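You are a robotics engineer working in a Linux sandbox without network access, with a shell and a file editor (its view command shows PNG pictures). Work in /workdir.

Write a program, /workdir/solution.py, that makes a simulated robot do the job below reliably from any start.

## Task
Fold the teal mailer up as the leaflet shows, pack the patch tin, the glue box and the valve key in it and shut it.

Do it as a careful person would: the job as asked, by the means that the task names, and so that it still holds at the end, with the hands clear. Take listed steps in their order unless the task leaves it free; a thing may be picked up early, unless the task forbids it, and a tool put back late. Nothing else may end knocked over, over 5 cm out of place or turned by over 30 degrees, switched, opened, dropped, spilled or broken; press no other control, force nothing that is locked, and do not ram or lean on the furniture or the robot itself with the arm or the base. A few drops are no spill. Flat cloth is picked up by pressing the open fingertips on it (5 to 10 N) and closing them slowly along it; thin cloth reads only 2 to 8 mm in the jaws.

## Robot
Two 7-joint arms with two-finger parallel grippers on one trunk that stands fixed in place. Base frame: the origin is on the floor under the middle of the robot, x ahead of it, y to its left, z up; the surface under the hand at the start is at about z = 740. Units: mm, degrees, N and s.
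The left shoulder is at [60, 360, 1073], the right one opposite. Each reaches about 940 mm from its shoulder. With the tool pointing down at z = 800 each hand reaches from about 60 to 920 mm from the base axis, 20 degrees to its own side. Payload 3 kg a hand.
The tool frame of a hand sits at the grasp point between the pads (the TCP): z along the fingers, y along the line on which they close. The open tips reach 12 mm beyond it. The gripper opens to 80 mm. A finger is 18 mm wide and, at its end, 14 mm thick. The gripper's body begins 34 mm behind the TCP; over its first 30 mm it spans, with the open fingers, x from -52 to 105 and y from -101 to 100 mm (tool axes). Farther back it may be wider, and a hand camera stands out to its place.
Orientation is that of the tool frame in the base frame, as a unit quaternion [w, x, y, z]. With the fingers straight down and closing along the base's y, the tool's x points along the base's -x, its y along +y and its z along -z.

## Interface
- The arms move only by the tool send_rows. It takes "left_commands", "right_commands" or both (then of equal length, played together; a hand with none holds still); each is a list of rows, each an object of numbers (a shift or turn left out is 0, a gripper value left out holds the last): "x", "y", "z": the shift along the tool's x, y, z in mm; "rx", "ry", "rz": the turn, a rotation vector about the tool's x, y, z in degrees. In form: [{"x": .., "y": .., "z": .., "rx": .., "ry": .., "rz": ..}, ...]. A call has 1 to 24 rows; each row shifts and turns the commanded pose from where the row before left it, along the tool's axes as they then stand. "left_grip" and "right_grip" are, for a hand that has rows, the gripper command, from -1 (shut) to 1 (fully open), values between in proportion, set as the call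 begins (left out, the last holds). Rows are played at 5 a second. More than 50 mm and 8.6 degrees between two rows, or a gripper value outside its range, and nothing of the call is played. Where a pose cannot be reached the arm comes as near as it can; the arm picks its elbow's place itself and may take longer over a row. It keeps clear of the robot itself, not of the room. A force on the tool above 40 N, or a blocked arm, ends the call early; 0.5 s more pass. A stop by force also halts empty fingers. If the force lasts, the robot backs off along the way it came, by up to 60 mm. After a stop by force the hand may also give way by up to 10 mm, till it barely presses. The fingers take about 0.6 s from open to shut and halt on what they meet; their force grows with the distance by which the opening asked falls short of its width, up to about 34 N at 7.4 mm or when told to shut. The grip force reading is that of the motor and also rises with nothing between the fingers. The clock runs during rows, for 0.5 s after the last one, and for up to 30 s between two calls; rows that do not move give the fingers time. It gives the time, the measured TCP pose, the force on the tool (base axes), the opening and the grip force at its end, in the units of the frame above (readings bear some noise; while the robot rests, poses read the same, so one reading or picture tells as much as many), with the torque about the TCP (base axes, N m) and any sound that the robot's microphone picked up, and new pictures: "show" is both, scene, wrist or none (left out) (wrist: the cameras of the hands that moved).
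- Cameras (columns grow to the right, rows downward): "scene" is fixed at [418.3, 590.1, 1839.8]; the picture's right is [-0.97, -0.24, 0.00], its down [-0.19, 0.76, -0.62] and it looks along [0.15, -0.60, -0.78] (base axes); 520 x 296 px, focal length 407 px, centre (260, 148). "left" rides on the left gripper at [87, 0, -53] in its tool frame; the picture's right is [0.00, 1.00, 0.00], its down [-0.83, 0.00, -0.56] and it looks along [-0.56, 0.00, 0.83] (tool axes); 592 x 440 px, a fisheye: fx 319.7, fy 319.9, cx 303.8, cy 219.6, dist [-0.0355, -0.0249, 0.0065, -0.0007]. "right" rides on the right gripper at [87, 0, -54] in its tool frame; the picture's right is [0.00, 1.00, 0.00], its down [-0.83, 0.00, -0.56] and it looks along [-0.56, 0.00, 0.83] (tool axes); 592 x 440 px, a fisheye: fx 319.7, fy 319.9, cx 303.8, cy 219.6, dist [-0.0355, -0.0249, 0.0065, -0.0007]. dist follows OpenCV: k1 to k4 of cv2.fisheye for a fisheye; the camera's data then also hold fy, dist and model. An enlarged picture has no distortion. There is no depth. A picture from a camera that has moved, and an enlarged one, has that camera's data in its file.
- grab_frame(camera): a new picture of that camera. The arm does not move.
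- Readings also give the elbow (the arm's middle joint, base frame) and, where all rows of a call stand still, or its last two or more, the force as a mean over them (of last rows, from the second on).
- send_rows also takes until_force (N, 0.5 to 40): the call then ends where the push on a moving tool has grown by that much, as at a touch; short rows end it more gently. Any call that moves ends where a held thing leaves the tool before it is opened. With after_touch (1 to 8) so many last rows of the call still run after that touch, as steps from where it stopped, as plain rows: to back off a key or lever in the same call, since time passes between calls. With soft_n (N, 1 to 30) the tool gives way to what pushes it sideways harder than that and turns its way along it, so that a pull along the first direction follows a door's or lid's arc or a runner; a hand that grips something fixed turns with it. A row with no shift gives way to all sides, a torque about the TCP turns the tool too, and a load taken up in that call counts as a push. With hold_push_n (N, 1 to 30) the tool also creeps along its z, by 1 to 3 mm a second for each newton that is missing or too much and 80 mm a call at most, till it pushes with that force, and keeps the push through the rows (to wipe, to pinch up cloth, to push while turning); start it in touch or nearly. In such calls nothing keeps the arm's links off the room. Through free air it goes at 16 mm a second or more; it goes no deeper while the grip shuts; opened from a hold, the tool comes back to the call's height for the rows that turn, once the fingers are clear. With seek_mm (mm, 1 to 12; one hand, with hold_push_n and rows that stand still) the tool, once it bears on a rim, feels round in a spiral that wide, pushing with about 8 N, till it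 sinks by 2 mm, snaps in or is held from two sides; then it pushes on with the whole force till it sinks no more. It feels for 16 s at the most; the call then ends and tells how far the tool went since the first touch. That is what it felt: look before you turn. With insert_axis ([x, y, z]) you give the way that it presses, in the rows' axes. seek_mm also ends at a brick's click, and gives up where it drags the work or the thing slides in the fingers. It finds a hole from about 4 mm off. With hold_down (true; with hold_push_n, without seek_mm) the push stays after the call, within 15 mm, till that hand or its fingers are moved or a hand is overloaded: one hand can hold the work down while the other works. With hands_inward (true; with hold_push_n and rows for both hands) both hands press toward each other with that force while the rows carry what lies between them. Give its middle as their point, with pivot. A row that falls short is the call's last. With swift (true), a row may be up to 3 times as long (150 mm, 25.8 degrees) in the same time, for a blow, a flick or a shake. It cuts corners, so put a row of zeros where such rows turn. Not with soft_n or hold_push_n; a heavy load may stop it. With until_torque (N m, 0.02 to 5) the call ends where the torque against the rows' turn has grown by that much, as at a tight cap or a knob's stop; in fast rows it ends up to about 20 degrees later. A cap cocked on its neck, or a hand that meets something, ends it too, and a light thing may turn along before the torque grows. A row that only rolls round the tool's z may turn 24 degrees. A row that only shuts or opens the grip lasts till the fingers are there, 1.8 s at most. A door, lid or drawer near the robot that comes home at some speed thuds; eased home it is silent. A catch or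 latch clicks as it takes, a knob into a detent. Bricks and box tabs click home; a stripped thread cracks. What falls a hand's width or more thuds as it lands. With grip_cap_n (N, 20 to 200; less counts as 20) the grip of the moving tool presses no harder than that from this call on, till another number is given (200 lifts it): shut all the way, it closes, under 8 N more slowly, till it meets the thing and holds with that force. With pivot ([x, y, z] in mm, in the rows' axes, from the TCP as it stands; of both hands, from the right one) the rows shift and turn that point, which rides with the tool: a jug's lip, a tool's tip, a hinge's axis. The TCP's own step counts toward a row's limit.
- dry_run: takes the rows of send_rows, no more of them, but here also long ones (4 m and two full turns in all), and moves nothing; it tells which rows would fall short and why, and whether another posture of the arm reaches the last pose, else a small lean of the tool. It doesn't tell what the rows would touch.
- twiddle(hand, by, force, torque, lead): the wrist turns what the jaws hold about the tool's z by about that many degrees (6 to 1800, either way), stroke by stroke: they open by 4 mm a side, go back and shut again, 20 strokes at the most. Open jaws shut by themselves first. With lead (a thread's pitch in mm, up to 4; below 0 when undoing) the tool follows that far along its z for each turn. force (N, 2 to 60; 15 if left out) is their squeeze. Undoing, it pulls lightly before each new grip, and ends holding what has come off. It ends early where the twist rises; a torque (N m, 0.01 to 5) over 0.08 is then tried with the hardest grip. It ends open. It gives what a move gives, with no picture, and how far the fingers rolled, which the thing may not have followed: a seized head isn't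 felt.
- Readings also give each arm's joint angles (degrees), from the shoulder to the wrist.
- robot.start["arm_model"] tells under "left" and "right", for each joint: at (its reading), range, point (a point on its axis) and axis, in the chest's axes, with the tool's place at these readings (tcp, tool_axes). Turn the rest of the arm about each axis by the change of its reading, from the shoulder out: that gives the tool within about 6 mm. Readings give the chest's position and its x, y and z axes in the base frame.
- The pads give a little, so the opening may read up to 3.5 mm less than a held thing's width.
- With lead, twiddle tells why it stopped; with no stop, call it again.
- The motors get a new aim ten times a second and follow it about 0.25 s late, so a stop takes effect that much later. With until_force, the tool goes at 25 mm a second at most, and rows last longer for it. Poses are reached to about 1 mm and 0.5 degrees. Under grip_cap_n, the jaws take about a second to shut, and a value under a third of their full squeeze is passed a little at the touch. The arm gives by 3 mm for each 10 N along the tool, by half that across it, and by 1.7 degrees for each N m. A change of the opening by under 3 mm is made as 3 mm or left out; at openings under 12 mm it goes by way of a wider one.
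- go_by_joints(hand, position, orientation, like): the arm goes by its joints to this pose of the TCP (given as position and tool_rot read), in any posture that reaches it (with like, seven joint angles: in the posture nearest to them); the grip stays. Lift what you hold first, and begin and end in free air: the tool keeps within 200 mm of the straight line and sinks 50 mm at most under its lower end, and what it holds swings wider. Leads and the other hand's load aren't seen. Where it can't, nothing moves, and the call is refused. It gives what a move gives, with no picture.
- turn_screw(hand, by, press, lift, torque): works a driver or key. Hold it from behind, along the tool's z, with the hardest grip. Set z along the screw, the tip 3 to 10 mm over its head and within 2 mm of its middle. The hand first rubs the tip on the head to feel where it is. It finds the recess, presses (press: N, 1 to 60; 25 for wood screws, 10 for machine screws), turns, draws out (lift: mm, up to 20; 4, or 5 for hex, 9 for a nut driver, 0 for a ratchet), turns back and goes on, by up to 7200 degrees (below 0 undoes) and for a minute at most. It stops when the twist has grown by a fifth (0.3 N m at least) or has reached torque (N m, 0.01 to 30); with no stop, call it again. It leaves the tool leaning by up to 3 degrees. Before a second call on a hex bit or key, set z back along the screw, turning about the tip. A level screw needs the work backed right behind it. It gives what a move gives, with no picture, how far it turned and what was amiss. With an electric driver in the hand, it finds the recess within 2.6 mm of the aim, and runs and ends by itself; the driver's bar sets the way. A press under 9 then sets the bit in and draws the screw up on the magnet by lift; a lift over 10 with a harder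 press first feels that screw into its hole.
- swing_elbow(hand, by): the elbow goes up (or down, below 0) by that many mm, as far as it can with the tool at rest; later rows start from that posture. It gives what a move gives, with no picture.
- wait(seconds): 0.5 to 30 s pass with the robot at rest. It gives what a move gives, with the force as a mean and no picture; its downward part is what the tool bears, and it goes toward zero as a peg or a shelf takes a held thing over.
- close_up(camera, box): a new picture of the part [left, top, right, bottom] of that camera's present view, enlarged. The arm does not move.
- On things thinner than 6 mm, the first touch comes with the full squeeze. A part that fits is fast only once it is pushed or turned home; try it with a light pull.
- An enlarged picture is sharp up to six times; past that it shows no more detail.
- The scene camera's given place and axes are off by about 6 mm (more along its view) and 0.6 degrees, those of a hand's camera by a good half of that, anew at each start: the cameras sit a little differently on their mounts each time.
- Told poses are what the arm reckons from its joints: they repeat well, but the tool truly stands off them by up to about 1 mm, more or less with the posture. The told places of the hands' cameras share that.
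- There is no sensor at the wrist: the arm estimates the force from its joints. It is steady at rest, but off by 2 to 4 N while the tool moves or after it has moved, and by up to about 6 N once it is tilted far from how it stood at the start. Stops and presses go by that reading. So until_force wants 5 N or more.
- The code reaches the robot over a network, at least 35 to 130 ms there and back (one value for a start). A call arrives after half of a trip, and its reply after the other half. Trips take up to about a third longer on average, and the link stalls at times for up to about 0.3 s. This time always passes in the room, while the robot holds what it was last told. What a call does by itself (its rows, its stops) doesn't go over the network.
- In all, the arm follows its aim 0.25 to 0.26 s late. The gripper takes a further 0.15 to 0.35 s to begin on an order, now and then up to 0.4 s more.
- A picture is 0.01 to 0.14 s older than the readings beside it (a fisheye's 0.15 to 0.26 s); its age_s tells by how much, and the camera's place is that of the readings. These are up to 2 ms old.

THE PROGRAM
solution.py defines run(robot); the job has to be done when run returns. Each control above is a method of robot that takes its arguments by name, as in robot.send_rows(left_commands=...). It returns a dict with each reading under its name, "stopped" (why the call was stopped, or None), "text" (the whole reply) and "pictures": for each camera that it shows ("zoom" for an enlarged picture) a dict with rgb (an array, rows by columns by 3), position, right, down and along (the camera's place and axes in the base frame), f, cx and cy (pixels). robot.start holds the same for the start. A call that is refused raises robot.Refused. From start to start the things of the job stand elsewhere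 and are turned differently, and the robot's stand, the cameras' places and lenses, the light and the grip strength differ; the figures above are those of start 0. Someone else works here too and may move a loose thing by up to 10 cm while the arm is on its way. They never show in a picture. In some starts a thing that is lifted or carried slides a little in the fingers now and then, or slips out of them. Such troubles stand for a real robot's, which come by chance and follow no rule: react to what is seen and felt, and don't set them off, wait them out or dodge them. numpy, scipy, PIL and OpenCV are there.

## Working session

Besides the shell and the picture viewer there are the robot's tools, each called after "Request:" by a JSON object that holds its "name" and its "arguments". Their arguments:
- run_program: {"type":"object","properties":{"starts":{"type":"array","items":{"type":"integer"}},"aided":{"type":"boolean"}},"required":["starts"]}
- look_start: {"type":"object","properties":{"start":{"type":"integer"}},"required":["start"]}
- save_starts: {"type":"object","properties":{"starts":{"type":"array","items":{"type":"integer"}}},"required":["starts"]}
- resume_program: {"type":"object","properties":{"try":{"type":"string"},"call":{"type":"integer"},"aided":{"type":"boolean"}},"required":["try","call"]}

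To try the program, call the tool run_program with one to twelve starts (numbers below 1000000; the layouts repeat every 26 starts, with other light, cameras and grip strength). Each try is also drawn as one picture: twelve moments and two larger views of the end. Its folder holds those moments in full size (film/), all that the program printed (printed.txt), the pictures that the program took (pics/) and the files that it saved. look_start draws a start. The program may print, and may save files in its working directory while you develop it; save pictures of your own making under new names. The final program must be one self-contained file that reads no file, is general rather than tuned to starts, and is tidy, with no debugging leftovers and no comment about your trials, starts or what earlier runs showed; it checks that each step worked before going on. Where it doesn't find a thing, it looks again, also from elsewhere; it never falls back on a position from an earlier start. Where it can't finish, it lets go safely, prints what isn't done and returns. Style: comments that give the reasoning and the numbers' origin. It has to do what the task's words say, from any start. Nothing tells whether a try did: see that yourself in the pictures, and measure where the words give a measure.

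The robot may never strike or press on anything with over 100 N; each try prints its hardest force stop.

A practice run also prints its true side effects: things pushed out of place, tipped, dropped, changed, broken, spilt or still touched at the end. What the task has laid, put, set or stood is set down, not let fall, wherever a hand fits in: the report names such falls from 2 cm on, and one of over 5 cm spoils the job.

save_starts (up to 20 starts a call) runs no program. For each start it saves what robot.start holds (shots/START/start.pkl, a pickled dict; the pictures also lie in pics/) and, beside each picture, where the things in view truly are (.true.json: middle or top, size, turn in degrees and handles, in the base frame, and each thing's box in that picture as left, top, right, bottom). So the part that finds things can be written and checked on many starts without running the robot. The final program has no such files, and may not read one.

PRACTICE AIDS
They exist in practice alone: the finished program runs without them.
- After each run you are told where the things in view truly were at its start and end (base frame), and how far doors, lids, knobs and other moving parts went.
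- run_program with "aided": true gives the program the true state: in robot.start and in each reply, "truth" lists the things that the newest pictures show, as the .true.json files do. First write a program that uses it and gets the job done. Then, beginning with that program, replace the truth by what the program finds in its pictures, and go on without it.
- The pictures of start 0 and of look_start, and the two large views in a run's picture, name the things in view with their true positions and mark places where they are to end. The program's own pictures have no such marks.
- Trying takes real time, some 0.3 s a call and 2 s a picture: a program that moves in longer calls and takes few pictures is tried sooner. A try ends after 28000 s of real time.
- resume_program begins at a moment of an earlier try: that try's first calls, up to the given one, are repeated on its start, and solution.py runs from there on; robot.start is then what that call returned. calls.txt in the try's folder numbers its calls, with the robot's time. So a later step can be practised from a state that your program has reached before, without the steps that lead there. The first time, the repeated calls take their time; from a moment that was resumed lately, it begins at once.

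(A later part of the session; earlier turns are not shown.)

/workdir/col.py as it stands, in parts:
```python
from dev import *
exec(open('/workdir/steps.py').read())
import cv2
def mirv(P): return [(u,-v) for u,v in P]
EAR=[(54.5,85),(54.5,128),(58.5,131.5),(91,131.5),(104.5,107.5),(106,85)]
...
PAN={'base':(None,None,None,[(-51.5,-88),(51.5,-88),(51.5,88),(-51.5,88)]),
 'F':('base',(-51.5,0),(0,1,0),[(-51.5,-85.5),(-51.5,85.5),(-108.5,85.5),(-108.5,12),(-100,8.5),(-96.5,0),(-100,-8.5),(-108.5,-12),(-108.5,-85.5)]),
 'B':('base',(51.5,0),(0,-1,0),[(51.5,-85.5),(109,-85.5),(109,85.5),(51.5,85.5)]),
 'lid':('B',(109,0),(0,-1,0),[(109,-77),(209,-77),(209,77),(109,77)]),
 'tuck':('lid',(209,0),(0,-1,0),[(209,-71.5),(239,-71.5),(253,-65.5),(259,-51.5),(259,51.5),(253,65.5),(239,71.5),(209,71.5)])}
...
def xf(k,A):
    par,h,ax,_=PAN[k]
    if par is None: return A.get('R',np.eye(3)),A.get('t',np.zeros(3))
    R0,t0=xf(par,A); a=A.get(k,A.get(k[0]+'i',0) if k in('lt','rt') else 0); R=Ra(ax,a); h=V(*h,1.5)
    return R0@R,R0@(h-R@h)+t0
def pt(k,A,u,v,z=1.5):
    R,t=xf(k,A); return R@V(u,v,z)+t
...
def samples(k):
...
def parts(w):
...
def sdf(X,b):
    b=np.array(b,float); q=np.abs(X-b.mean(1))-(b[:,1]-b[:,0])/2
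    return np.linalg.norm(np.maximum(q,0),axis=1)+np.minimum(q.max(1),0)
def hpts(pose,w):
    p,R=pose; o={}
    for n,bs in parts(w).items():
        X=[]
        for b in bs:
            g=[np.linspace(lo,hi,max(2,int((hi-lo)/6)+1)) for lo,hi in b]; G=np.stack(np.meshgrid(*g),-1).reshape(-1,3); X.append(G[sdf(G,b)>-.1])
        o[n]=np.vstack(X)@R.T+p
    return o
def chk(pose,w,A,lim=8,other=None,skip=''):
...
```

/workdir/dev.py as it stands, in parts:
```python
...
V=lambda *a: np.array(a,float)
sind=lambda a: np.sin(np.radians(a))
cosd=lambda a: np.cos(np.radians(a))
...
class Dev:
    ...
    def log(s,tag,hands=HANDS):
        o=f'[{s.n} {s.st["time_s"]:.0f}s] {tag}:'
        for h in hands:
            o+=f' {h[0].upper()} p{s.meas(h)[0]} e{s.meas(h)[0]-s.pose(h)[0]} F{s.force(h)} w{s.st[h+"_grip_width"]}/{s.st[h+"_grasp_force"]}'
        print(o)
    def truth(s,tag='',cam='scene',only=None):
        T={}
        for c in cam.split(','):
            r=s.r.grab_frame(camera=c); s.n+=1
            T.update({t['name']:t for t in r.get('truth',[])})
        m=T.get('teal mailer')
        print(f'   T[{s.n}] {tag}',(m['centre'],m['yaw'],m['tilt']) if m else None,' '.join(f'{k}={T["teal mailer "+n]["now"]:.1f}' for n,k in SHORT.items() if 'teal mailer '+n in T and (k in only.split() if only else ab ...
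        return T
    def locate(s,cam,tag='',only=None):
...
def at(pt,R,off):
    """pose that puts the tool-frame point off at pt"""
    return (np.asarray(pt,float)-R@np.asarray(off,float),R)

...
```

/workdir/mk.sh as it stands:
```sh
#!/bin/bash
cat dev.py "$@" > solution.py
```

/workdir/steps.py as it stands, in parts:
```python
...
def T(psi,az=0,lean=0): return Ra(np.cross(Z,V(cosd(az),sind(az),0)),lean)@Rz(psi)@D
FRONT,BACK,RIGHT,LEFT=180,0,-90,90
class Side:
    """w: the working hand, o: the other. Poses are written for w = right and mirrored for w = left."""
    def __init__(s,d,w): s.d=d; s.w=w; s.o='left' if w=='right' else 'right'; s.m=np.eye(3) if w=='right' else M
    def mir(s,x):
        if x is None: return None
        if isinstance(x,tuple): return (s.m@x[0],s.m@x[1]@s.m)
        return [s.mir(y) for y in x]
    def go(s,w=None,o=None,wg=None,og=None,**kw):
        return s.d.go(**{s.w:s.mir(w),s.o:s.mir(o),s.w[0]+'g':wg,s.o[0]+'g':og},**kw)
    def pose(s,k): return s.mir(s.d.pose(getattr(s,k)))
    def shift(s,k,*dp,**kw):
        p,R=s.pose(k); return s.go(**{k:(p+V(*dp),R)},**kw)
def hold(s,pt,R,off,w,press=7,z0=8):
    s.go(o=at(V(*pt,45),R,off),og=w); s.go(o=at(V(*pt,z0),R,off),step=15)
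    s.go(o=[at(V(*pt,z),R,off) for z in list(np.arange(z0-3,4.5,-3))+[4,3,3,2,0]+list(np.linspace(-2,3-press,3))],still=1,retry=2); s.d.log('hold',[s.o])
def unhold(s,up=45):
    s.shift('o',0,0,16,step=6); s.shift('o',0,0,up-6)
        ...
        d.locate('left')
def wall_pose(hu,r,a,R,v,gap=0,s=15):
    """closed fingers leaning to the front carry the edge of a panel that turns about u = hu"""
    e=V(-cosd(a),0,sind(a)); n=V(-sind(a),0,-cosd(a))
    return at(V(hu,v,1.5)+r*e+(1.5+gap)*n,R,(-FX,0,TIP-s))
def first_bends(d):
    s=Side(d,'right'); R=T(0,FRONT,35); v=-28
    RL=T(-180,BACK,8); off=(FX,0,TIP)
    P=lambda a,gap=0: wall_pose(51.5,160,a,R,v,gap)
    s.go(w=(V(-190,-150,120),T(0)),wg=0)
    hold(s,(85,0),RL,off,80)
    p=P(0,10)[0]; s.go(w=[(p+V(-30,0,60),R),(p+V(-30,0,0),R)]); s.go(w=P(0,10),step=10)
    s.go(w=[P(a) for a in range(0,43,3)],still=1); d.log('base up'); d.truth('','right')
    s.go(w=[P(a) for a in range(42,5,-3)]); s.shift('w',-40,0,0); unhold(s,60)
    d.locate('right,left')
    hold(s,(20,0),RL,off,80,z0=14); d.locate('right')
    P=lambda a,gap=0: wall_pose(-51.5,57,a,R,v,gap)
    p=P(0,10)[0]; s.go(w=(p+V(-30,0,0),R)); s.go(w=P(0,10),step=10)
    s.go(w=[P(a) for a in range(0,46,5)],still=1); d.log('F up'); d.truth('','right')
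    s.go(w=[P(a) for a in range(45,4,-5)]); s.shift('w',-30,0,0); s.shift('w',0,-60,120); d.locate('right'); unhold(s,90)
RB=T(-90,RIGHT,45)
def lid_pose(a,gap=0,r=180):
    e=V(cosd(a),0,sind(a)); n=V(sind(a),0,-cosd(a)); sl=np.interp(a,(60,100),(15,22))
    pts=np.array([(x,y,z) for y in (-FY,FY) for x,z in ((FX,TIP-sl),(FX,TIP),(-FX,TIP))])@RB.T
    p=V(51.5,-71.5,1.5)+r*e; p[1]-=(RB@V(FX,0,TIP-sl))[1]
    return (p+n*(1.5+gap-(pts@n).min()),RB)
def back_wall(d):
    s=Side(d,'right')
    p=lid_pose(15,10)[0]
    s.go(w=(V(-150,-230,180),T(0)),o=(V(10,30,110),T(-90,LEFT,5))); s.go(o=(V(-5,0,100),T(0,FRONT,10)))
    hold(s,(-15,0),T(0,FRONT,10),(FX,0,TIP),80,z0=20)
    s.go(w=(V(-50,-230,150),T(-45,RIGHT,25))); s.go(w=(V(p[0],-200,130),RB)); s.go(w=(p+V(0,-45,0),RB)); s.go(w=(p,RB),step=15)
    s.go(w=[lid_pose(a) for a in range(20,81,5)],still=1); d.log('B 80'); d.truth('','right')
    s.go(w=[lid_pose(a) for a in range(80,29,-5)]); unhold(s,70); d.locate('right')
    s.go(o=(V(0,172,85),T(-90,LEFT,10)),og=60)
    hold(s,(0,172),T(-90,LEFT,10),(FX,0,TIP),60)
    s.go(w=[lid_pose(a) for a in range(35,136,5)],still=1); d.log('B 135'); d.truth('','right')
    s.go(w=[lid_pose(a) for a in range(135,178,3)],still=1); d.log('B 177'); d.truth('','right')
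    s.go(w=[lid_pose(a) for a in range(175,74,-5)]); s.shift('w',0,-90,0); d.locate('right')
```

```bash
cd /workdir && python - <<'E'
s=open('steps.py').read()
i=s.index('def wall_pose')
s=s[:i]+'''def wall_pose(hu,r,a,R,v,gap=0,s=15):
    """closed fingers leaning to the front carry the edge of a panel that turns about u = hu"""
    e=V(-cosd(a),0,sind(a)); n=V(-sind(a),0,-cosd(a))
    if a>55: return at(V(hu,v,1.5)+(r-s)*e+(1.5+gap)*n,R,(-FX,0,TIP))
    return at(V(hu,v,1.5)+r*e+(1.5+gap)*n,R,(-FX,0,TIP-s))
RF=T(0,FRONT,35)
def reverse_lift(d):
    s=Side(d,'right'); v=-28
    P=lambda a,gap=0: wall_pose(51.5,160,a,RF,v,gap)
    s.go(w=(V(-190,-150,120),T(0)),wg=0)
    hold(s,(85,0),T(-180,BACK,8),(FX,0,TIP),80)
    p=P(0,10)[0]; s.go(w=[(p+V(-30,0,60),RF),(p+V(-30,0,0),RF)]); s.go(w=P(0,10),step=10)
    s.go(w=[P(a) for a in range(0,43,3)],still=1); d.log('base up'); d.truth('','right')
    s.go(w=[P(a) for a in range(42,5,-3)]); s.shift('w',-40,0,0); unhold(s,60)
    d.locate('right,left')
def front_wall(d):
    s=Side(d,'right'); v=-28
    hold(s,(40,0),T(-180,BACK,15),(FX,0,TIP),80,9,z0=12); d.locate('right')
    P=lambda a,gap=0: wall_pose(-51.5,57,a,RF,v,gap)
    p=P(0,10)[0]; s.go(w=(p+V(-30,0,0),RF)); s.go(w=P(0,10),step=10)
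    s.go(w=[P(a) for a in range(0,136,8)],still=1); d.log('F 128'); d.truth('','right')
    s.go(w=[P(a) for a in range(132,153,4)],still=1); d.log('F 152'); d.truth('','right')
    s.go(w=[P(a) for a in range(148,70,-8)]); s.shift('w',-30,0,0); s.shift('w',0,-60,100); unhold(s,100); d.locate('right,left')
RB=T(-90,RIGHT,45)
def lid_pose(a,gap=0,r=180):
    e=V(cosd(a),0,sind(a)); n=V(sind(a),0,-cosd(a)); sl=np.interp(a,(60,100),(15,22))
    pts=np.array([(x,y,z) for y in (-FY,FY) for x,z in ((FX,TIP-sl),(FX,TIP),(-FX,TIP))])@RB.T
    p=V(51.5,-71.5,1.5)+r*e; p[1]-=(RB@V(FX,0,TIP-sl))[1]
    return (p+n*(1.5+gap-(pts@n).min()),RB)
RS=T(-90,LEFT,16)
def side_hold(s):
    s.go(o=(V(0,190,110),RS),og=70); hold(s,(0,192),RS,(FX,0,TIP),70,9)
def back_wall(d):
    s=Side(d,'right')
    p=lid_pose(15,10)[0]
    s.go(w=(V(-150,-260,200),T(0)),o=(V(10,30,130),T(-90,LEFT,5))); s.go(o=(V(-5,0,120),T(0)))
    s.go(o=(V(-8,0,80),T(0))); hold(s,(-8,0),T(0),(0,0,TIP),80,z0=20)
    s.go(w=(V(-50,-260,170),T(-45,RIGHT,25))); s.go(w=(V(p[0],-200,130),RB)); s.go(w=(p+V(0,-45,0),RB)); s.go(w=(p,RB),step=15)
    s.go(w=[lid_pose(a) for a in range(20,81,5)],still=1); d.log('B 80'); d.truth('','right')
    s.go(w=[lid_pose(a) for a in range(80,29,-5)]); unhold(s,100); d.locate('right')
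    side_hold(s)
    s.go(w=[lid_pose(a) for a in range(35,151,5)],still=1); d.log('B 150'); d.truth('','left')
    s.go(w=[lid_pose(a) for a in range(145,59,-5)]); s.shift('w',0,-90,0); d.locate('right,left')
def ear_pose(sg,a,R,z,rho=33,gap=0,w=0,lean=0):
    """sg: +1 back ear, -1 front ear (right side). The finger that stands outside the ear pushes it."""
    e=V(-sg*sind(a),-cosd(a),0); n=V(-sg*cosd(a),sind(a),0)
    ys=(-FY,FY) if w==0 else np.array((w/2,w/2+FY))*np.sign(-R[:,1]@V(-sg,1,0))
    pts=np.array([(x,y,TIP) for x in (-FX,FX) for y in ys])@R.T
    k=np.exp((pts@n-(pts@n).max())/2.); c=k@pts/k.sum()
    p=V(sg*(51.5+lean),-85,0)+rho*e-c; p-=n*(1.5+gap+(pts@n).max()-c@n); p[2]=z-pts[:,2].min()
    return p,R
'''
open('steps.py','w').write(s)
E
cat > t4.py <<'E'
from col import *
H=(at(V(40,0,3),T(-180,BACK,15),(FX,0,TIP)),80)
for a in (0,40,60,90,120,135,145): print('F',a,chk(wall_pose(-51.5,57,a,RF,-28),0,dict(F=a,B=14),other=H,skip='base'),'|',chk(*H,dict(F=a,B=14),skip='base'))
H=(at(V(-8,0,3),T(0),(0,0,TIP)),80)
for a in (15,60,75,80): print('B',a,chk(lid_pose(a),0,dict(F=85,B=a),other=H),'|',chk(*H,dict(F=85,B=a),skip='base'))
H=(at(V(0,192,3),RS,(FX,0,TIP)),70)
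for a in range(-10,160,20): print('fe',a,chk(ear_pose(-1,a,T(0),17,lean=1),0,dict(F=85,B=80,rfe=max(a,0)),other=H))
for a in range(-10,160,20):
    az=np.interp(a,(40,140),(-90,-112)); R=T(az,az,58); w=50
    print('be',a,chk(ear_pose(1,a,R,18,lean=4,w=w),w,dict(F=85,B=80,rfe=80,rbe=max(a,0)),other=H))
E
python t4.py
```

```text
F 0 cam/TABLE:-38.9 f+/TABLE:-22.4 f-/TABLE:-22.4 f+/F:-0.6 f-/F:-0.6 | cam/lid:-1.9 f+/TABLE:3.0 f-/TABLE:3.0
F 40 cam/TABLE:-1.9 f+/F:-0.1 f-/F:-0.1 | cam/lid:-1.9 f+/TABLE:3.0 f-/TABLE:3.0
F 60 f+/F:-0.0 f-/F:-0.0 | cam/lid:-1.9 f+/TABLE:3.0 f-/TABLE:3.0
F 90 f+/F:-0.0 f-/F:-0.0 | cam/lid:-1.9 f+/TABLE:3.0 f-/TABLE:3.0
F 120 f+/F:-0.0 f-/F:-0.0 | cam/lid:-1.9 f+/TABLE:3.0 f-/TABLE:3.0
F 135 f+/F:0.0 f-/F:0.0 cam/TABLE:5.7 | cam/lid:-1.9 f+/TABLE:3.0 f-/TABLE:3.0
F 145 f+/F:0.0 f-/F:0.0 cam/TABLE:0.2 blk/Oblk:17.4 | cam/lid:-1.9 f+/TABLE:3.0 f-/TABLE:3.0
B 15 f-/tuck:-0.4 f+/tuck:1.8 f-/lid:5.6 body/rw:7.8 | f+/TABLE:3.0 f-/TABLE:3.0
B 60 f-/tuck:-0.1 | f+/TABLE:3.0 f-/TABLE:3.0
B 75 f-/tuck:-1.2 f-/lid:7.7 | f+/TABLE:3.0 f-/TABLE:3.0
B 80 f-/tuck:-1.6 f-/lid:6.6 | f+/TABLE:3.0 f-/TABLE:3.0
fe -10 f+/F:0.4 f+/rfe:0.6 f-/rfe:0.8 body/F:3.4 body/rfe:5.9
fe 10 f+/rfe:-5.6 f-/rfe:-0.5 body/F:3.4 body/rfe:5.9
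fe 30 f+/rfe:-5.0 body/F:3.4 f-/rfe:4.8 body/rfe:5.9
fe 50 f+/rfe:-6.0 body/F:3.4 body/rfe:5.9
fe 70 f+/rfe:-7.1 body/rfe:5.6 body/F:7.4
fe 90 f+/rfe:-5.0 body/rfe:5.4
fe 110 f+/rfe:-2.6 body/rfe:6.2
fe 130 f+/rfe:-2.1 body/rfe:6.3
fe 150 f+/rfe:-0.7 body/rfe:6.4 f-/rfe:7.3
be -10 f+/rbe:2.9
be 10 f+/rbe:-1.2
be 30 f+/rbe:-0.5
be 50 f+/rbe:-0.5
be 70 f+/rbe:-0.1 f-/rfe:0.5
be 90 f-/rfe:-7.7 f+/rbe:0.0 f-/F:4.4
be 110 f-/rfe:-7.0 f-/F:-5.5 f+/rbe:0.6 body/F:5.0 body/rfe:6.8
be 130 body/F:-9.5 f-/F:-9.0 body/rfe:-7.7 f-/rfe:-4.6 f+/rbe:1.1
be 150 body/F:-9.5 body/rfe:-9.5 f-/F:-6.5 f+/rbe:1.2 body/rw:3.7 f-/rfe:5.6 blk/rfe:6.1
```

```bash
cd /workdir && cat > t4.py <<'E'
from col import *
import col
def mind(pose,w,A,ks,names=None):
    p,R=pose; m=(99,'')
    for k in ks:
        Rk,t=xf(k,A); X=(samples(k)[::2]@Rk.T+t-p)@R
        for n,bs in parts(w).items():
            m=min(m,(min(sdf(X,b).min() for b in bs)-1.5,n+'/'+k))
    return m
res=[]
for az in (-90,-100,-110,-120,-135,-150,-165,-180):
  for L in (15,25,35,45,55,62):
    for flip in (0,180):
      for z in (15,25,33):
        for rho in (26,36):
          R=T(az+flip,az,L); P=ear_pose(1,138,R,z,rho,lean=5); A=dict(F=85,B=76,rfe=80,rbe=138,lid=3)
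          H=hpts(P,0); tz=min(X[:,2].min() for X in H.values())
          if tz<4: continue
          m=mind(P,0,A,['F','rfe','rw','lid','B','lbe','lw'])
          res.append((round(m[0],1),m[1],az,flip,L,z,rho,round(tz)))
for r in sorted(res)[::-1][:25]: print(r)
E
python t4.py
```

```text
(np.float64(9.9), 'cam/rfe', -150, 180, 25, 33, 36, 33)
(np.float64(9.1), 'blk/rw', -150, 180, 25, 33, 26, 33)
(np.float64(8.6), 'body/F', -150, 180, 35, 33, 26, 16)
(np.float64(7.6), 'f-/B', -150, 180, 25, 25, 26, 25)
(np.float64(7.0), 'body/F', -150, 180, 25, 25, 36, 25)
(np.float64(5.8), 'body/F', -150, 180, 35, 33, 36, 16)
(np.float64(5.3), 'body/F', -135, 180, 35, 33, 36, 16)
(np.float64(5.2), 'body/F', -135, 180, 35, 33, 26, 16)
(np.float64(4.9), 'cam/F', -180, 180, 35, 25, 36, 8)
(np.float64(4.8), 'body/F', -150, 180, 25, 15, 26, 15)
(np.float64(4.2), 'cam/rfe', -180, 180, 35, 33, 36, 16)
(np.float64(4.1), 'body/F', -150, 180, 35, 25, 26, 8)
(np.float64(3.9), 'body/rw', -150, 180, 15, 33, 36, 33)
(np.float64(3.9), 'body/rfe', -180, 180, 25, 15, 36, 15)
(np.float64(3.5), 'cam/rfe', -180, 180, 25, 25, 36, 25)
(np.float64(3.0), 'cam/F', -180, 180, 15, 33, 36, 33)
(np.float64(3.0), 'blk/lid', -150, 180, 15, 25, 36, 25)
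(np.float64(2.8), 'cam/F', -180, 180, 25, 33, 36, 33)
(np.float64(2.8), 'body/F', -150, 180, 25, 15, 36, 15)
(np.float64(2.3), 'f-/rfe', -100, 0, 62, 25, 26, 14)
(np.float64(2.0), 'cam/F', -165, 180, 15, 33, 36, 33)
(np.float64(1.4), 'blk/lid', -150, 180, 15, 15, 36, 15)
(np.float64(1.2), 'cam/F', -180, 180, 15, 33, 26, 33)
(np.float64(1.1), 'cam/F', -165, 180, 35, 25, 36, 8)
(np.float64(0.8), 'cam/F', -165, 180, 15, 33, 26, 33)
```

```bash
cd /workdir && python - <<'E'
s=open('steps.py').read()
i=s.index('def ear_pose')
s=s[:i]+'''def ear_pose(sg,a,R,z,rho=33,gap=0,ys=(-FY,FY),lean=0):
    """sg: +1 back ear, -1 front ear (right side). The finger that stands outside the ear pushes it."""
    e=V(-sg*sind(a),-cosd(a),0); n=V(-sg*cosd(a),sind(a),0)
    pts=np.array([(x,y,TIP) for x in (-FX,FX) for y in ys])@R.T; low=pts[:,2].min()
    pts=np.vstack([pts,pts+np.outer((low+48-z-pts[:,2])/R[2,2],R[:,2])])
    k=np.exp((pts@n-(pts@n).max())/3.); c=k@pts/k.sum()
    p=V(sg*(51.5+lean),-85,0)+rho*e-c; p-=n*(1.5+gap+(pts@n).max()-c@n); p[2]=z-low
    return p,R
RE=T(30,-150,27)
def front_ear(s):
    d=s.d; P=lambda a,gap=0: ear_pose(-1,a,T(0),17,32,gap,lean=2)
    p=P(0,12)[0]
    s.go(w=(V(p[0]-10,-200,130),T(0)),wg=0); s.go(w=[(p+V(0,0,60),T(0)),(p,T(0))],step=25)
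    s.go(w=[P(a) for a in range(0,161,10)],still=1); d.log('front ear'); d.truth('',s.o+','+s.w)
    s.go(w=[P(a) for a in range(150,69,-10)]); s.shift('w',0,-15,0); s.shift('w',0,-20,90); d.locate(s.w)
def back_ear(s):
    d=s.d; P=lambda a,gap=0: ear_pose(1,a,RE,25,33,gap,(40,54),lean=5)
    p=P(0,14)[0]
    s.go(w=(p+V(0,-50,50),RE),wg=80); s.go(w=[(p+V(0,-40,0),RE),(p,RE)],step=20)
    s.go(w=[P(a) for a in range(0,161,10)],still=1); d.log('back ear'); d.truth('',s.o+','+s.w)
    s.go(w=[P(a) for a in range(150,69,-10)]); s.shift('w',0,-30,0); s.shift('w',0,-40,90); d.locate(s.w)
'''
s=s.replace("hold(s,(40,0),T(-180,BACK,15)","hold(s,(37,0),T(-180,BACK,10)")
open('steps.py','w').write(s)
E
cat > t4.py <<'E'
from col import *
H=(at(V(0,192,3),RS,(FX,0,TIP)),70)
print(chk(ear_pose(1,0,RE,25,33,14,(40,54),lean=5),80,dict(F=85,B=80,rfe=80)))
for a in range(0,161,16):
    P=ear_pose(1,a,RE,25,33,0,(40,54),lean=5)
    print('be',a,P[0],chk(P,80,dict(F=85,B=80,rfe=80,rbe=a),other=H))
E
python t4.py
```

```text
body/rw:-15.7 body/lid:-2.1 f+/rbe:1.3 f+/rw:3.4
be 0 [  97.1 -156.9   39.9] body/rw:-6.4 f+/rbe:-4.7 f+/rw:2.0
be 16 [  87.9 -157.2   39.9] f+/rbe:-5.1 body/rw:0.1
be 32 [  78.3 -155.4   39.9] f+/rbe:-5.2 body/rw:7.5
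be 48 [  66.5 -153.    39.9] f+/rbe:-5.2 blk/rw:4.9
be 64 [  52.2 -149.7   39.9] f+/rbe:-4.6 blk/rw:0.5
be 80 [  43.6 -145.    39.9] f+/rbe:-1.3 blk/rw:5.4 body/rfe:6.6
be 96 [  40.4 -136.6   39.9] f+/rbe:0.3 blk/rw:4.1 f+/rfe:6.9 body/rfe:7.2
be 112 [  40.9 -127.5   39.9] blk/rw:-0.7 f+/rbe:0.6
be 128 [  43.7 -118.3   39.9] blk/rw:-3.8 f+/rbe:0.5
be 144 [  48.2 -108.4   39.9] blk/rw:-6.2 f+/rbe:0.3 blk/lid:6.7
be 160 [ 53.6 -99.7  39.9] blk/rw:-9.5 blk/lid:-2.0 f+/rbe:0.4 body/rw:1.0
```

```bash
cd /workdir && python - <<'E'
s=open('steps.py').read()
i=s.index('def back_ear')
s=s[:i]+'''def back_ear_pose(a,w,gap=0):
    az=np.interp(a,(0,40,120),(-90,-100,-150)); R=T(az+180,az,28)
    return ear_pose(1,a,R,23,33,gap,(-w/2-FY,-w/2) if w else (-FY,FY),lean=4)
def back_ear(s):
    d=s.d; P=back_ear_pose; p,R=P(0,56,14)
    s.go(w=(p+V(0,-45,70),R),wg=56); s.go(w=[(p+V(0,-45,0),R),(p,R)],step=20)
    s.go(w=[P(a,56) for a in range(0,41,10)])
    s.go(w=[P(a,0) for a in range(40,161,10)],wg=0,still=1); d.log('back ear'); d.truth('',s.o+','+s.w)
    s.go(w=[P(a,0) for a in range(150,69,-10)]); s.shift('w',0,-30,0); s.shift('w',-10,-40,90); d.locate(s.w)
'''
open('steps.py','w').write(s)
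E
cat > t4.py <<'E'
from col import *
H=(at(V(0,192,3),RS,(FX,0,TIP)),70)
print(chk(back_ear_pose(0,56,14),56,dict(F=85,B=80,rfe=80)))
for a,w in [(0,56),(20,56),(40,56)]+[(a,0) for a in range(40,161,20)]:
    P=back_ear_pose(a,w)
    print('be',a,P[0],chk(P,w,dict(F=85,B=80,rfe=80,rbe=a),other=H))
E
python t4.py
cat > e8.py <<'E'
def main(robot):
    d=Dev(robot); d.locate('left,right'); s=Side(d,'right')
    front_wall(d); print('@',d.n); back_wall(d); print('@',d.n); front_ear(s); print('@',d.n); back_ear(s); print('@',d.n)
E
./mk.sh steps.py e8.py
```

```text
body/rw:-1.5 blk/rw:6.5
be 0 [  29.  -118.2   37.9] f-/rbe:-3.5 body/rw:-1.5
be 20 [  18.5 -122.3   37.9] f-/rbe:-1.3 body/rw:6.0
be 40 [   6.9 -118.    37.9] f-/rbe:-0.4 f+/rfe:7.0 body/rw:8.0
be 40 [  48.3 -125.2   37.9] f+/rbe:-1.6 blk/rw:-0.4 body/rw:7.9
be 60 [  36.7 -119.9   37.9] f+/rbe:-0.2 blk/rw:6.7
be 80 [  27.9 -111.1   37.9] f+/rbe:0.3 body/F:1.7 body/rfe:4.1
be 100 [  22.8 -100.3   37.9] body/F:-0.8 f+/rbe:0.5 body/rfe:1.6 f+/rfe:5.0
be 120 [ 21.6 -88.8  37.9] body/F:-0.8 f+/rbe:0.5 f-/rbe:7.5
be 140 [ 25.6 -76.1  37.9] f+/rbe:0.9 f-/rbe:3.3 body/F:4.4
be 160 [ 25.6 -53.3  37.9] cam/rfe:-6.8 cam/F:-6.7 f-/rbe:1.0 body/F:1.8 body/rw:3.2 f+/rbe:3.6
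```

```bash
cd /workdir && sed -i 's/ear_pose(1,a,R,23,33,gap/ear_pose(1,a,R,26,np.interp(a,(20,80),(38,33)),gap/; s/s.go(w=\[P(a,0) for a in range(40,161,10)\]/s.go(w=[P(a,0) for a in range(40,151,10)]/; s/s.go(w=\[P(a,0) for a in range(150,69,-10)\])/s.go(w=[P(a,0) for a in range(140,69,-10)])/' steps.py && ./mk.sh steps.py e8.py
```

```text
(no output)
```

Request:
{"name": "resume_program", "arguments": {"try": "029_start15", "call": 34, "aided": true}}

```text
start 15: the program ran to its end; ended at 149 s after 64 calls; force stops 1, the hardest at 52 N; side effects: rk box right back ear is still touched; picture: runs/032_start15/film.png
truly, at the start (base frame, mm): teal mailer middle [571.0, 50.0, 742.0], turned -90.0 degrees; patch tin middle [810.0, 338.0, 748.0], turned 35.0 degrees; teal mailer inside top [575.0, 50.0, 743.0], turned -90.0 degrees; glue box middle [575.0, -290.0, 748.0], turned 49.0 degrees; valve key middle [660.0, -222.0, 748.0], turned -101.0 degrees; teal mailer left inner wall middle [573.0, 232.0, 742.0], turned to -0.0 degrees (shut 90.0, open 0.0); teal mailer left wall top middle [573.0, 200.0, 742.0], turned to -0.0 degrees (shut 90.0, open 0.0); teal mailer left outer wall middle [572.0, 168.0, 742.0], turned to 0.0 degrees (shut 90.0, open 0.0); teal mailer left back ear middle [651.0, 157.0, 741.0], turned to 0.0 degrees (shut 90.0, open 0.0); teal mailer right inner wall middle [570.0, -131.0, 742.0], turned to -0.0 degrees (shut 90.0, open 0.0); teal mailer left front ear middle [493.0, 159.0, 742.0], turned to 0.0 degrees (shut 90.0, open 0.0); teal mailer right wall top middle [570.0, -99.0, 742.0], turned to -0.0 degrees (shut 90.0, open 0.0); teal mailer left lid wing middle [732.0, 147.0, 741.0], turned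 to 0.0 degrees (shut 90.0, open 0.0); teal mailer right outer wall middle [570.0, -67.0, 742.0], turned to 0.0 degrees (shut 90.0, open 0.0); teal mailer right front ear middle [491.0, -56.0, 742.0], turned to 0.0 degrees (shut 90.0, open 0.0); teal mailer right back ear middle [649.0, -58.0, 741.0], turned to -0.0 degrees (shut 90.0, open 0.0)
truly, at the end (base frame, mm): teal mailer middle [545.0, -39.0, 765.0], turned -82.0 degrees; patch tin middle [810.0, 338.0, 748.0], turned 35.0 degrees; teal mailer inside top [549.0, -39.0, 767.0], turned -82.0 degrees; glue box middle [575.0, -290.0, 748.0], turned 49.0 degrees; valve key middle [660.0, -222.0, 748.0], turned -101.0 degrees; teal mailer right back ear middle [600.0, -133.0, 814.0], turned to 28.4 degrees (shut 90.0, open 0.0); teal mailer left inner wall middle [520.0, 140.0, 752.0], turned to 0.9 degrees (shut 90.0, open 0.0); teal mailer right outer wall middle [561.0, -155.0, 776.0], turned to 0.1 degrees (shut 90.0, open 0.0); teal mailer right wall top middle [565.0, -187.0, 779.0], turned to 0.2 degrees (shut 90.0, open 0.0); teal mailer left wall top middle [525.0, 108.0, 752.0], turned to 1.2 degrees (shut 90.0, open 0.0); teal mailer right inner wall middle [569.0, -218.0, 783.0], turned to 0.2 degrees (shut 90.0, open 0.0); teal mailer right lid wing middle [615.0, -117.0, 892.0], turned to -2.5 degrees (shut 90.0, open 0.0); teal mailer left outer wall middle [529.0, 76.0, 754.0], turned to 2.5 degrees (shut 90.0, open 0.0); teal mailer right front ear middle [483.0, -156.0, 771.0], turned to -0.8 degrees (shut 90.0, open 0.0); teal mailer left back ear middle [583.0, 77.0, 792.0], turned to -1.4 degrees (shut 90.0, open 0.0); teal mailer back wall middle [597.0, -29.0, 804.0], turned to 74.2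 degrees (shut 90.0, open 0.0)
truly, parts that move: teal mailer left inner wall turns from 90 (shut) to 0 (open) degrees: -0 at the start, -0 to 3.2 on the way, 0.9 at the end; teal mailer left wall top turns from 90 (shut) to 0 (open) degrees: -0 at the start, -0.3 to 1.6 on the way, 1.2 at the end; teal mailer left outer wall turns from 90 (shut) to 0 (open) degrees: 0 at the start, -6.3 to 4.9 on the way, 2.5 at the end; teal mailer left back ear turns from 90 (shut) to 0 (open) degrees: 0 at the start, -6.6 to 0 on the way, -1.4 at the end; teal mailer right inner wall turns from 90 (shut) to 0 (open) degrees: -0 at the start, -0 to 0.2 on the way, 0.2 at the end; teal mailer left front ear turns from 90 (shut) to 0 (open) degrees: 0 at the start, -0.6 to 1.4 on the way, 1.3 at the end; teal mailer right wall top turns from 90 (shut) to 0 (open) degrees: -0 at the start, -0 to 0.2 on the way, 0.2 at the end; teal mailer left lid wing turns from 90 (shut) to 0 (open) degrees: 0 at the start, 0 to 0 on the way, 0 at the end
  ([522.0, 0.0, 741.0], -89.0, 0) F=1.2 B=13.6 lo=0.7 ro=0.7
[9 60s] F 128: L p[44.5  1.5 21.4] e[12.7  1.4 13.9] F[20.1  0.6 22.3] w79.9/0.0 R p[-51.5 -28.   39.7] e[-10.4   0.   -0.8] F[-27.3  -6.4  -0.9] w0.0/29.6
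   T[10]  ([540.0, 1.0, 753.0], -86.0, 14) F=49.8 B=15.8 lo=2.8 ro=3.2
[11 62s] F 152: L p[43.8  1.4 20.9] e[12.   1.3 13.4] F[18.3  2.4 17.8] w79.9/0.1 R p[-37.  -27.2  24.9] e[-7.6  0.8 -2.6] F[-19.5  -1.8  -5.3] w0.0/29.3
   T[12]  ([550.0, 2.0, 750.0], -84.0, 9) F=62.9 B=13.9 lfe=-0.6 rfe=-0.8 lo=2.0 ro=1.9
   T[19]  ([546.0, 1.0, 753.0], -83.0, 13) F=35.2 B=13.1 lfe=-0.6 rfe=-0.8 lo=0.6
@ 19
[25 82s] hold: L p[-7.6 -0.2 15.3] e[ 0.4 -0.2  7.1] F[-3.2  1.7 11.6] w79.9/0.1
[30 92s] B 80: L p[-6.6 -0.3 15. ] e[ 1.4 -0.3  6.8] F[-1.7  3.2 14.4] w79.9/0.1 R p[ 99.3 -73.3 176.2] e[-0.3 -0.1  0.4] F[ 0.3 -1.3  0.4] w0.0/29.1
   T[31]  ([546.0, 1.0, 741.0], -82.0, 0) F=35.1 B=73.0 lfe=-0.6 rfe=-0.8 lo=0.6 lid=9.6 tuck=1.1
   T[35]  ([546.0, 1.0, 741.0], -82.0, 0) F=35.1 B=31.4 lfe=-0.6 rfe=-0.8 lo=0.6 lid=0.8 tuck=1.1
[39 106s] hold: L p[  0.9 187.1  16.7] e[0.9 0.1 8.5] F[-5.9 -3.3 26.4] w69.7/0.0
[41 112s] B 150: L p[  0.8 187.   16.7] e[0.8 0.1 8.5] F[-6.  -2.4 25. ] w69.7/0.0 R p[-94.7 -71.5 110.2] e[-1.  -0.7  0.2] F[ 1.2 -4.2  0. ] w0.0/29.4
   T[42]  ([542.0, 1.0, 752.0], -83.0, 6) F=35.1 lfe=1.2 rfe=-0.8 lbe=-6.6 lo=4.9 lt=1.0 lid=18.6 tuck=1.4
   T[46]  ([544.0, 1.0, 742.0], -83.0, 0) B=71.4 lfe=1.4 lbe=-1.4 rbe=-1.1 lid=6.2 tuck=1.4
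@ 46
[49 129s] front ear: L p[  1.  187.   16.7] e[1.1 0.1 8.5] F[-5.5 -2.8 25. ] w70.0/0.1 R p[-31.8 -67.6  29.1] e[ 0.2  0.9 -0.1] F[ 1.  -1.8  0. ] w0.0/29.6
   T[51]  ([544.0, 1.0, 742.0], -83.0, 0) F=25.9 B=71.4 lfe=1.4 rfe=-1.5 lbe=-1.4 rbe=-1.1
   T[55]  ([544.0, 1.0, 742.0], -83.0, 0) lfe=1.4 rfe=-1.5 lbe=-1.4 rbe=-1.1
@ 55
[59 144s] back ear: L p[  2.9 191.6  16.7] e[3.  4.6 8.5] F[-4.9  7.5 24.2] w70.4/0.9 R p[ 30.4 -73.1  40.2] e[ 4.4 -9.2 -0.7] F[  3.4 -18.4   3.1] w8.2/37.6
   T[61]  ([561.0, 12.0, 742.0], -78.0, 1) B=90.6 rfe=-1.5 lbe=-1.4 rbe=95.1 lo=0.6 rw=-2.4
  ! 64 stopped in row 3 (left hand): the force on the tool passed its limit at 52 N (the readings are from after the stop); the commanded pose is now the measured one
[64 149s] short: L p[  1.9 186.7  14.3] e[ 2.  -0.3  6.1] F[-9.8  0.2 21. ] w69.4/0.0 R p[  26.  -163.4   87.1] e[0. 0. 0.] F[-0.3 -0.8 -0.2] w2.4/38.0
{'left': [-6.4, 31.8, 24.7, 138.6, 20.8, 6.4, -88.4], 'right': [123.4, -67.1, -113.8, 126.3, -77.3, 30.2, -10.9]}
ABORT
```

```bash
cd /workdir && python - <<'E'
c=open('col.py').read()
i=c.index('def mirv'); j=c.index('_S={}')
model=c[i:j]
open('col.py','w').write(c[:i]+c[j:])
s=open('steps.py').read()
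s=s.replace("class Side:",model+"class Side:")
s=s.replace("""    s=Side(d,'right'); v=-28
    hold(s,(37,0),T(-180,BACK,10),(FX,0,TIP),80,9,z0=12)""","""    s=Side(d,'right'); v=-32
    hold(s,(19,22),T(-180,BACK,11),(FX,0,TIP),80,9,z0=14)""")
i=s.index('def ear_pose')
s=s[:i]+'''def ear_pose(k,W,a,R,z,rho=33,gap=0,ys=(-FY,FY)):
    """The finger that stands outside the ear pushes it; the wall gives way by about 10 degrees."""
    sg=1 if k=='rbe' else -1; A={k:a,PAN[k][0]:W+(10*cosd(a) if not gap else 0)}; Rk,t=xf(k,A); n=Rk[:,2]; up=Rk[:,0]*sg
    pts=np.array([(x,y,TIP) for x in (-FX,FX) for y in ys])@R.T; low=pts[:,2].min()
    pts=np.vstack([pts,pts+np.outer((low+50-z-pts[:,2])/R[2,2],R[:,2])])
    w=np.exp((pts@n-(pts@n).max())/3.); c=w@pts/w.sum()
    p=pt(k,A,sg*51.5,-85-rho)-c; p-=n*(1.5+gap+(pts@n).max()-c@n)
    return p+up*(z-low-p[2])/up[2],R
def front_ear(s,W):
    d=s.d; P=lambda a,gap=0: ear_pose('rfe',W,a,T(0),19,32,gap)
    p=P(0,12)[0]
    s.go(w=(V(p[0]-10,-200,130),T(0)),wg=0); s.go(w=[(p+V(0,0,60),T(0)),(p,T(0))],step=25)
    s.go(w=[P(a) for a in range(0,151,10)],still=1); d.log('front ear'); d.truth('',s.o+','+s.w)
    s.go(w=[P(a) for a in range(140,69,-10)]); s.shift('w',0,-15,0); s.shift('w',0,-20,90); d.locate(s.w)
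def back_ear_pose(W,a,w,gap=0):
    az=-90 if w else np.interp(a,(40,120),(-115,-150)); R=T(az+180,az,28)
    return ear_pose('rbe',W,a,R,26,np.interp(a,(20,80),(37,33)),gap,(-w/2-FY,-w/2) if w else (-FY,FY))
def back_ear_start(s,W):
    d=s.d; P=lambda *a: back_ear_pose(W,*a); p,R=P(0,50,12)
    s.go(w=(p+V(0,-45,70),R),wg=50); s.go(w=[(p+V(0,-45,0),R),(p,R)],step=20)
    s.go(w=[P(a,50) for a in range(0,91,10)],still=1); d.log('back ear 1'); d.truth('',s.o+','+s.w)
    s.go(w=[P(a,50) for a in range(80,29,-10)]); s.shift('w',0,-45,0); s.shift('w',0,0,90); d.locate(s.w)
def back_ear(s,W):
    d=s.d; P=lambda *a: back_ear_pose(W,*a); p,R=P(35,0,8)
    s.go(w=(p+V(0,-45,70),R),wg=0); s.go(w=[(p+V(10,-35,0),R),(p,R)],step=20)
    s.go(w=[P(a,0) for a in range(40,151,10)],still=1); d.log('back ear'); d.truth('',s.o+','+s.w)
    s.go(w=[P(a,0) for a in range(140,69,-10)]); s.shift('w',0,-30,0); s.shift('w',-10,-40,90); d.locate(s.w)
'''
open('steps.py','w').write(s)
E
cat > t4.py <<'E'
from col import *
H=(at(V(19,22,3),T(-180,BACK,11),(FX,0,TIP)),80)
for a in (120,135,145,150): print('F',a,chk(wall_pose(-51.5,57,a,RF,-32),0,dict(F=a,B=14),other=H,skip='base'),'|',chk(*H,dict(F=a,B=14),skip='base'))
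W=73
print(chk(back_ear_pose(W,0,50,12),50,dict(F=85,B=W)))
for a,w in [(a,50) for a in (0,30,60,90)]+[(a,0) for a in (40,60,80,100,120,140,150)]:
    P=back_ear_pose(W,a,w)
    print('be',a,P[0],chk(P,w,dict(F=85,B=W+10*cosd(a),lid=6,rfe=0 if w else 85,rbe=a)))
print(chk(back_ear_pose(W,35,0,8),0,dict(F=85,B=W,rbe=45,rfe=85)))
for a in (0,40,80,120,150): print('fe',a,chk(ear_pose('rfe',85,a,T(0),19,32),0,dict(F=85+10*cosd(a),B=W,rfe=a,rbe=45)))
E
python t4.py
cat > e8.py <<'E'
def main(robot):
    d=Dev(robot); d.locate('left,right'); s=Side(d,'right')
    front_wall(d); print('@',d.n); back_wall(d); print('@',d.n); back_ear_start(s,73); print('@',d.n); front_ear(s,85); print('@',d.n); back_ear(s,73); print('@',d.n)
E
./mk.sh steps.py e8.py
```

```text
F 120 f+/F:-0.0 f-/F:-0.0 | f+/TABLE:3.0 f-/TABLE:3.0
F 135 f+/F:0.0 f-/F:0.0 cam/TABLE:5.7 body/Oblk:12.0 | f+/TABLE:3.0 f-/TABLE:3.0
F 145 f+/F:0.0 f-/F:0.0 cam/TABLE:0.2 body/Oblk:6.3 blk/Obody:15.8 | f+/TABLE:3.0 f-/TABLE:3.0
F 150 cam/TABLE:-2.8 f+/F:-1.5 f-/F:-1.5 body/Oblk:5.4 blk/Obody:15.5 | f+/TABLE:3.0 f-/TABLE:3.0 f+/F:6.1 f-/F:6.1
body/rw:-3.4 blk/rw:5.9
be 0 [  34.  -120.9   40.9] body/rw:-0.0 f-/rbe:0.1 blk/rw:7.6
be 30 [  15.9 -127.9   40.9] f-/rbe:0.3 body/rw:6.2
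be 60 [   3.7 -117.    40.9] body/rw:-3.8 f-/rbe:0.2
be 90 [  -4.7 -100.    40.9] body/rw:-18.0 f-/rbe:0.0 f+/rfe:3.7
be 40 [  46.4 -126.    40.9] blk/rw:-5.9 f+/rbe:-0.6
be 60 [  36.7 -120.4   40.9] f+/rbe:-1.1 blk/rw:3.3 body/F:6.5
be 80 [  30.5 -111.2   40.9] f+/rbe:0.2 body/F:2.3 body/rfe:4.5
be 100 [  27.3 -100.3   40.9] f+/rbe:0.3 body/F:2.2 body/rfe:6.8
be 120 [ 28.6 -88.8  40.9] f+/rbe:0.5 body/F:5.8 f-/rbe:7.3
be 140 [ 34.9 -77.   40.9] f+/rbe:0.2 f-/rbe:3.1
be 150 [ 36.7 -66.5  40.9] cam/rfe:-0.4 f+/rbe:0.0 f-/rbe:0.7 cam/F:5.6
blk/rw:-4.3
fe 0 f+/rfe:0.1 f-/rfe:0.1 body/F:5.4 f+/F:6.4 body/rfe:7.9
fe 40 f+/rfe:-3.3 body/F:5.3 body/rfe:7.8
fe 80 f+/rfe:-6.0 body/rfe:7.9
fe 120 f+/rfe:-1.8 body/rfe:7.4
fe 150 f+/rfe:0.1 f-/rfe:7.1
```

```bash
cd /workdir && python - <<'E'
s=open('steps.py').read()
s=s.replace("az=-90 if w else np.interp(a,(40,120),(-115,-150))","az=np.interp(a,(0,100),(-96,-135)) if w else np.interp(a,(40,120),(-115,-150))")
s=s.replace("P(a,50) for a in range(0,91,10)","P(a,50) for a in range(0,101,10)").replace("P(a,50) for a in range(80,29,-10)","P(a,50) for a in range(90,29,-10)")
s=s.replace("p,R=P(35,0,8)","p,R=P(48,0,8)").replace("P(a,0) for a in range(40,151,10)","P(a,0) for a in range(50,151,10)")
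open('steps.py','w').write(s)
E
cat > t4.py <<'E'
from col import *
for W in (73,83):
  print(chk(back_ear_pose(W,0,50,12),50,dict(F=85,B=W)))
  for a,w in [(a,50) for a in (0,30,60,80,100)]+[(a,0) for a in (50,)]:
    P=back_ear_pose(W,a,w)
    print('be',a,P[0],chk(P,w,dict(F=85,B=W+10*cosd(a),lid=6,rfe=0 if w else 85,rbe=a)))
  print(chk(back_ear_pose(W,48,0,8),0,dict(F=85,B=W,lid=6,rbe=50,rfe=85)))
E
python t4.py; ./mk.sh steps.py e8.py
```

```text
body/rw:-6.7 blk/rw:4.1
be 0 [  35.7 -114.2   40.9] body/rw:-3.7 f-/rbe:1.5 blk/rw:3.7
be 30 [  15.5 -115.6   40.9] f-/rbe:0.1
be 60 [   3.4 -101.3   40.9] f-/rbe:0.1 f+/rfe:5.6 body/rfe:6.0
be 80 [  0.5 -87.6  40.9] f-/rbe:0.0 body/F:2.2 f+/F:3.4 body/rfe:4.7
be 100 [  0.9 -72.6  40.9] cam/rfe:-3.2 f-/rbe:0.4 body/F:2.2 f+/F:5.8
be 50 [  41.2 -123.8   40.9] blk/rw:-2.0 f+/rbe:-0.8
blk/rw:-1.2 f+/rbe:5.5
body/rw:-4.5 blk/rw:-3.1
be 0 [  27.1 -116.8   40.9] blk/rw:-7.5 body/rw:-2.2 f-/rbe:0.1
be 30 [   8.9 -117.    40.9] f-/rbe:0.3 body/rw:6.4
be 60 [  -2.8 -101.8   40.9] f+/rfe:-0.4 f-/rbe:0.4 f+/F:4.1 body/rfe:6.4
be 80 [ -4.9 -87.7  40.9] f+/F:-1.4 f-/rbe:0.1 body/F:3.3 body/rfe:5.0 f+/rfe:6.5
be 100 [ -3.9 -72.6  40.9] cam/rfe:-0.8 f-/rbe:0.3 f+/F:1.3 body/F:2.2
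be 50 [  34.6 -124.7   40.9] blk/rw:-9.6 f+/rbe:0.1
blk/rw:-8.5 f+/rbe:7.4
```

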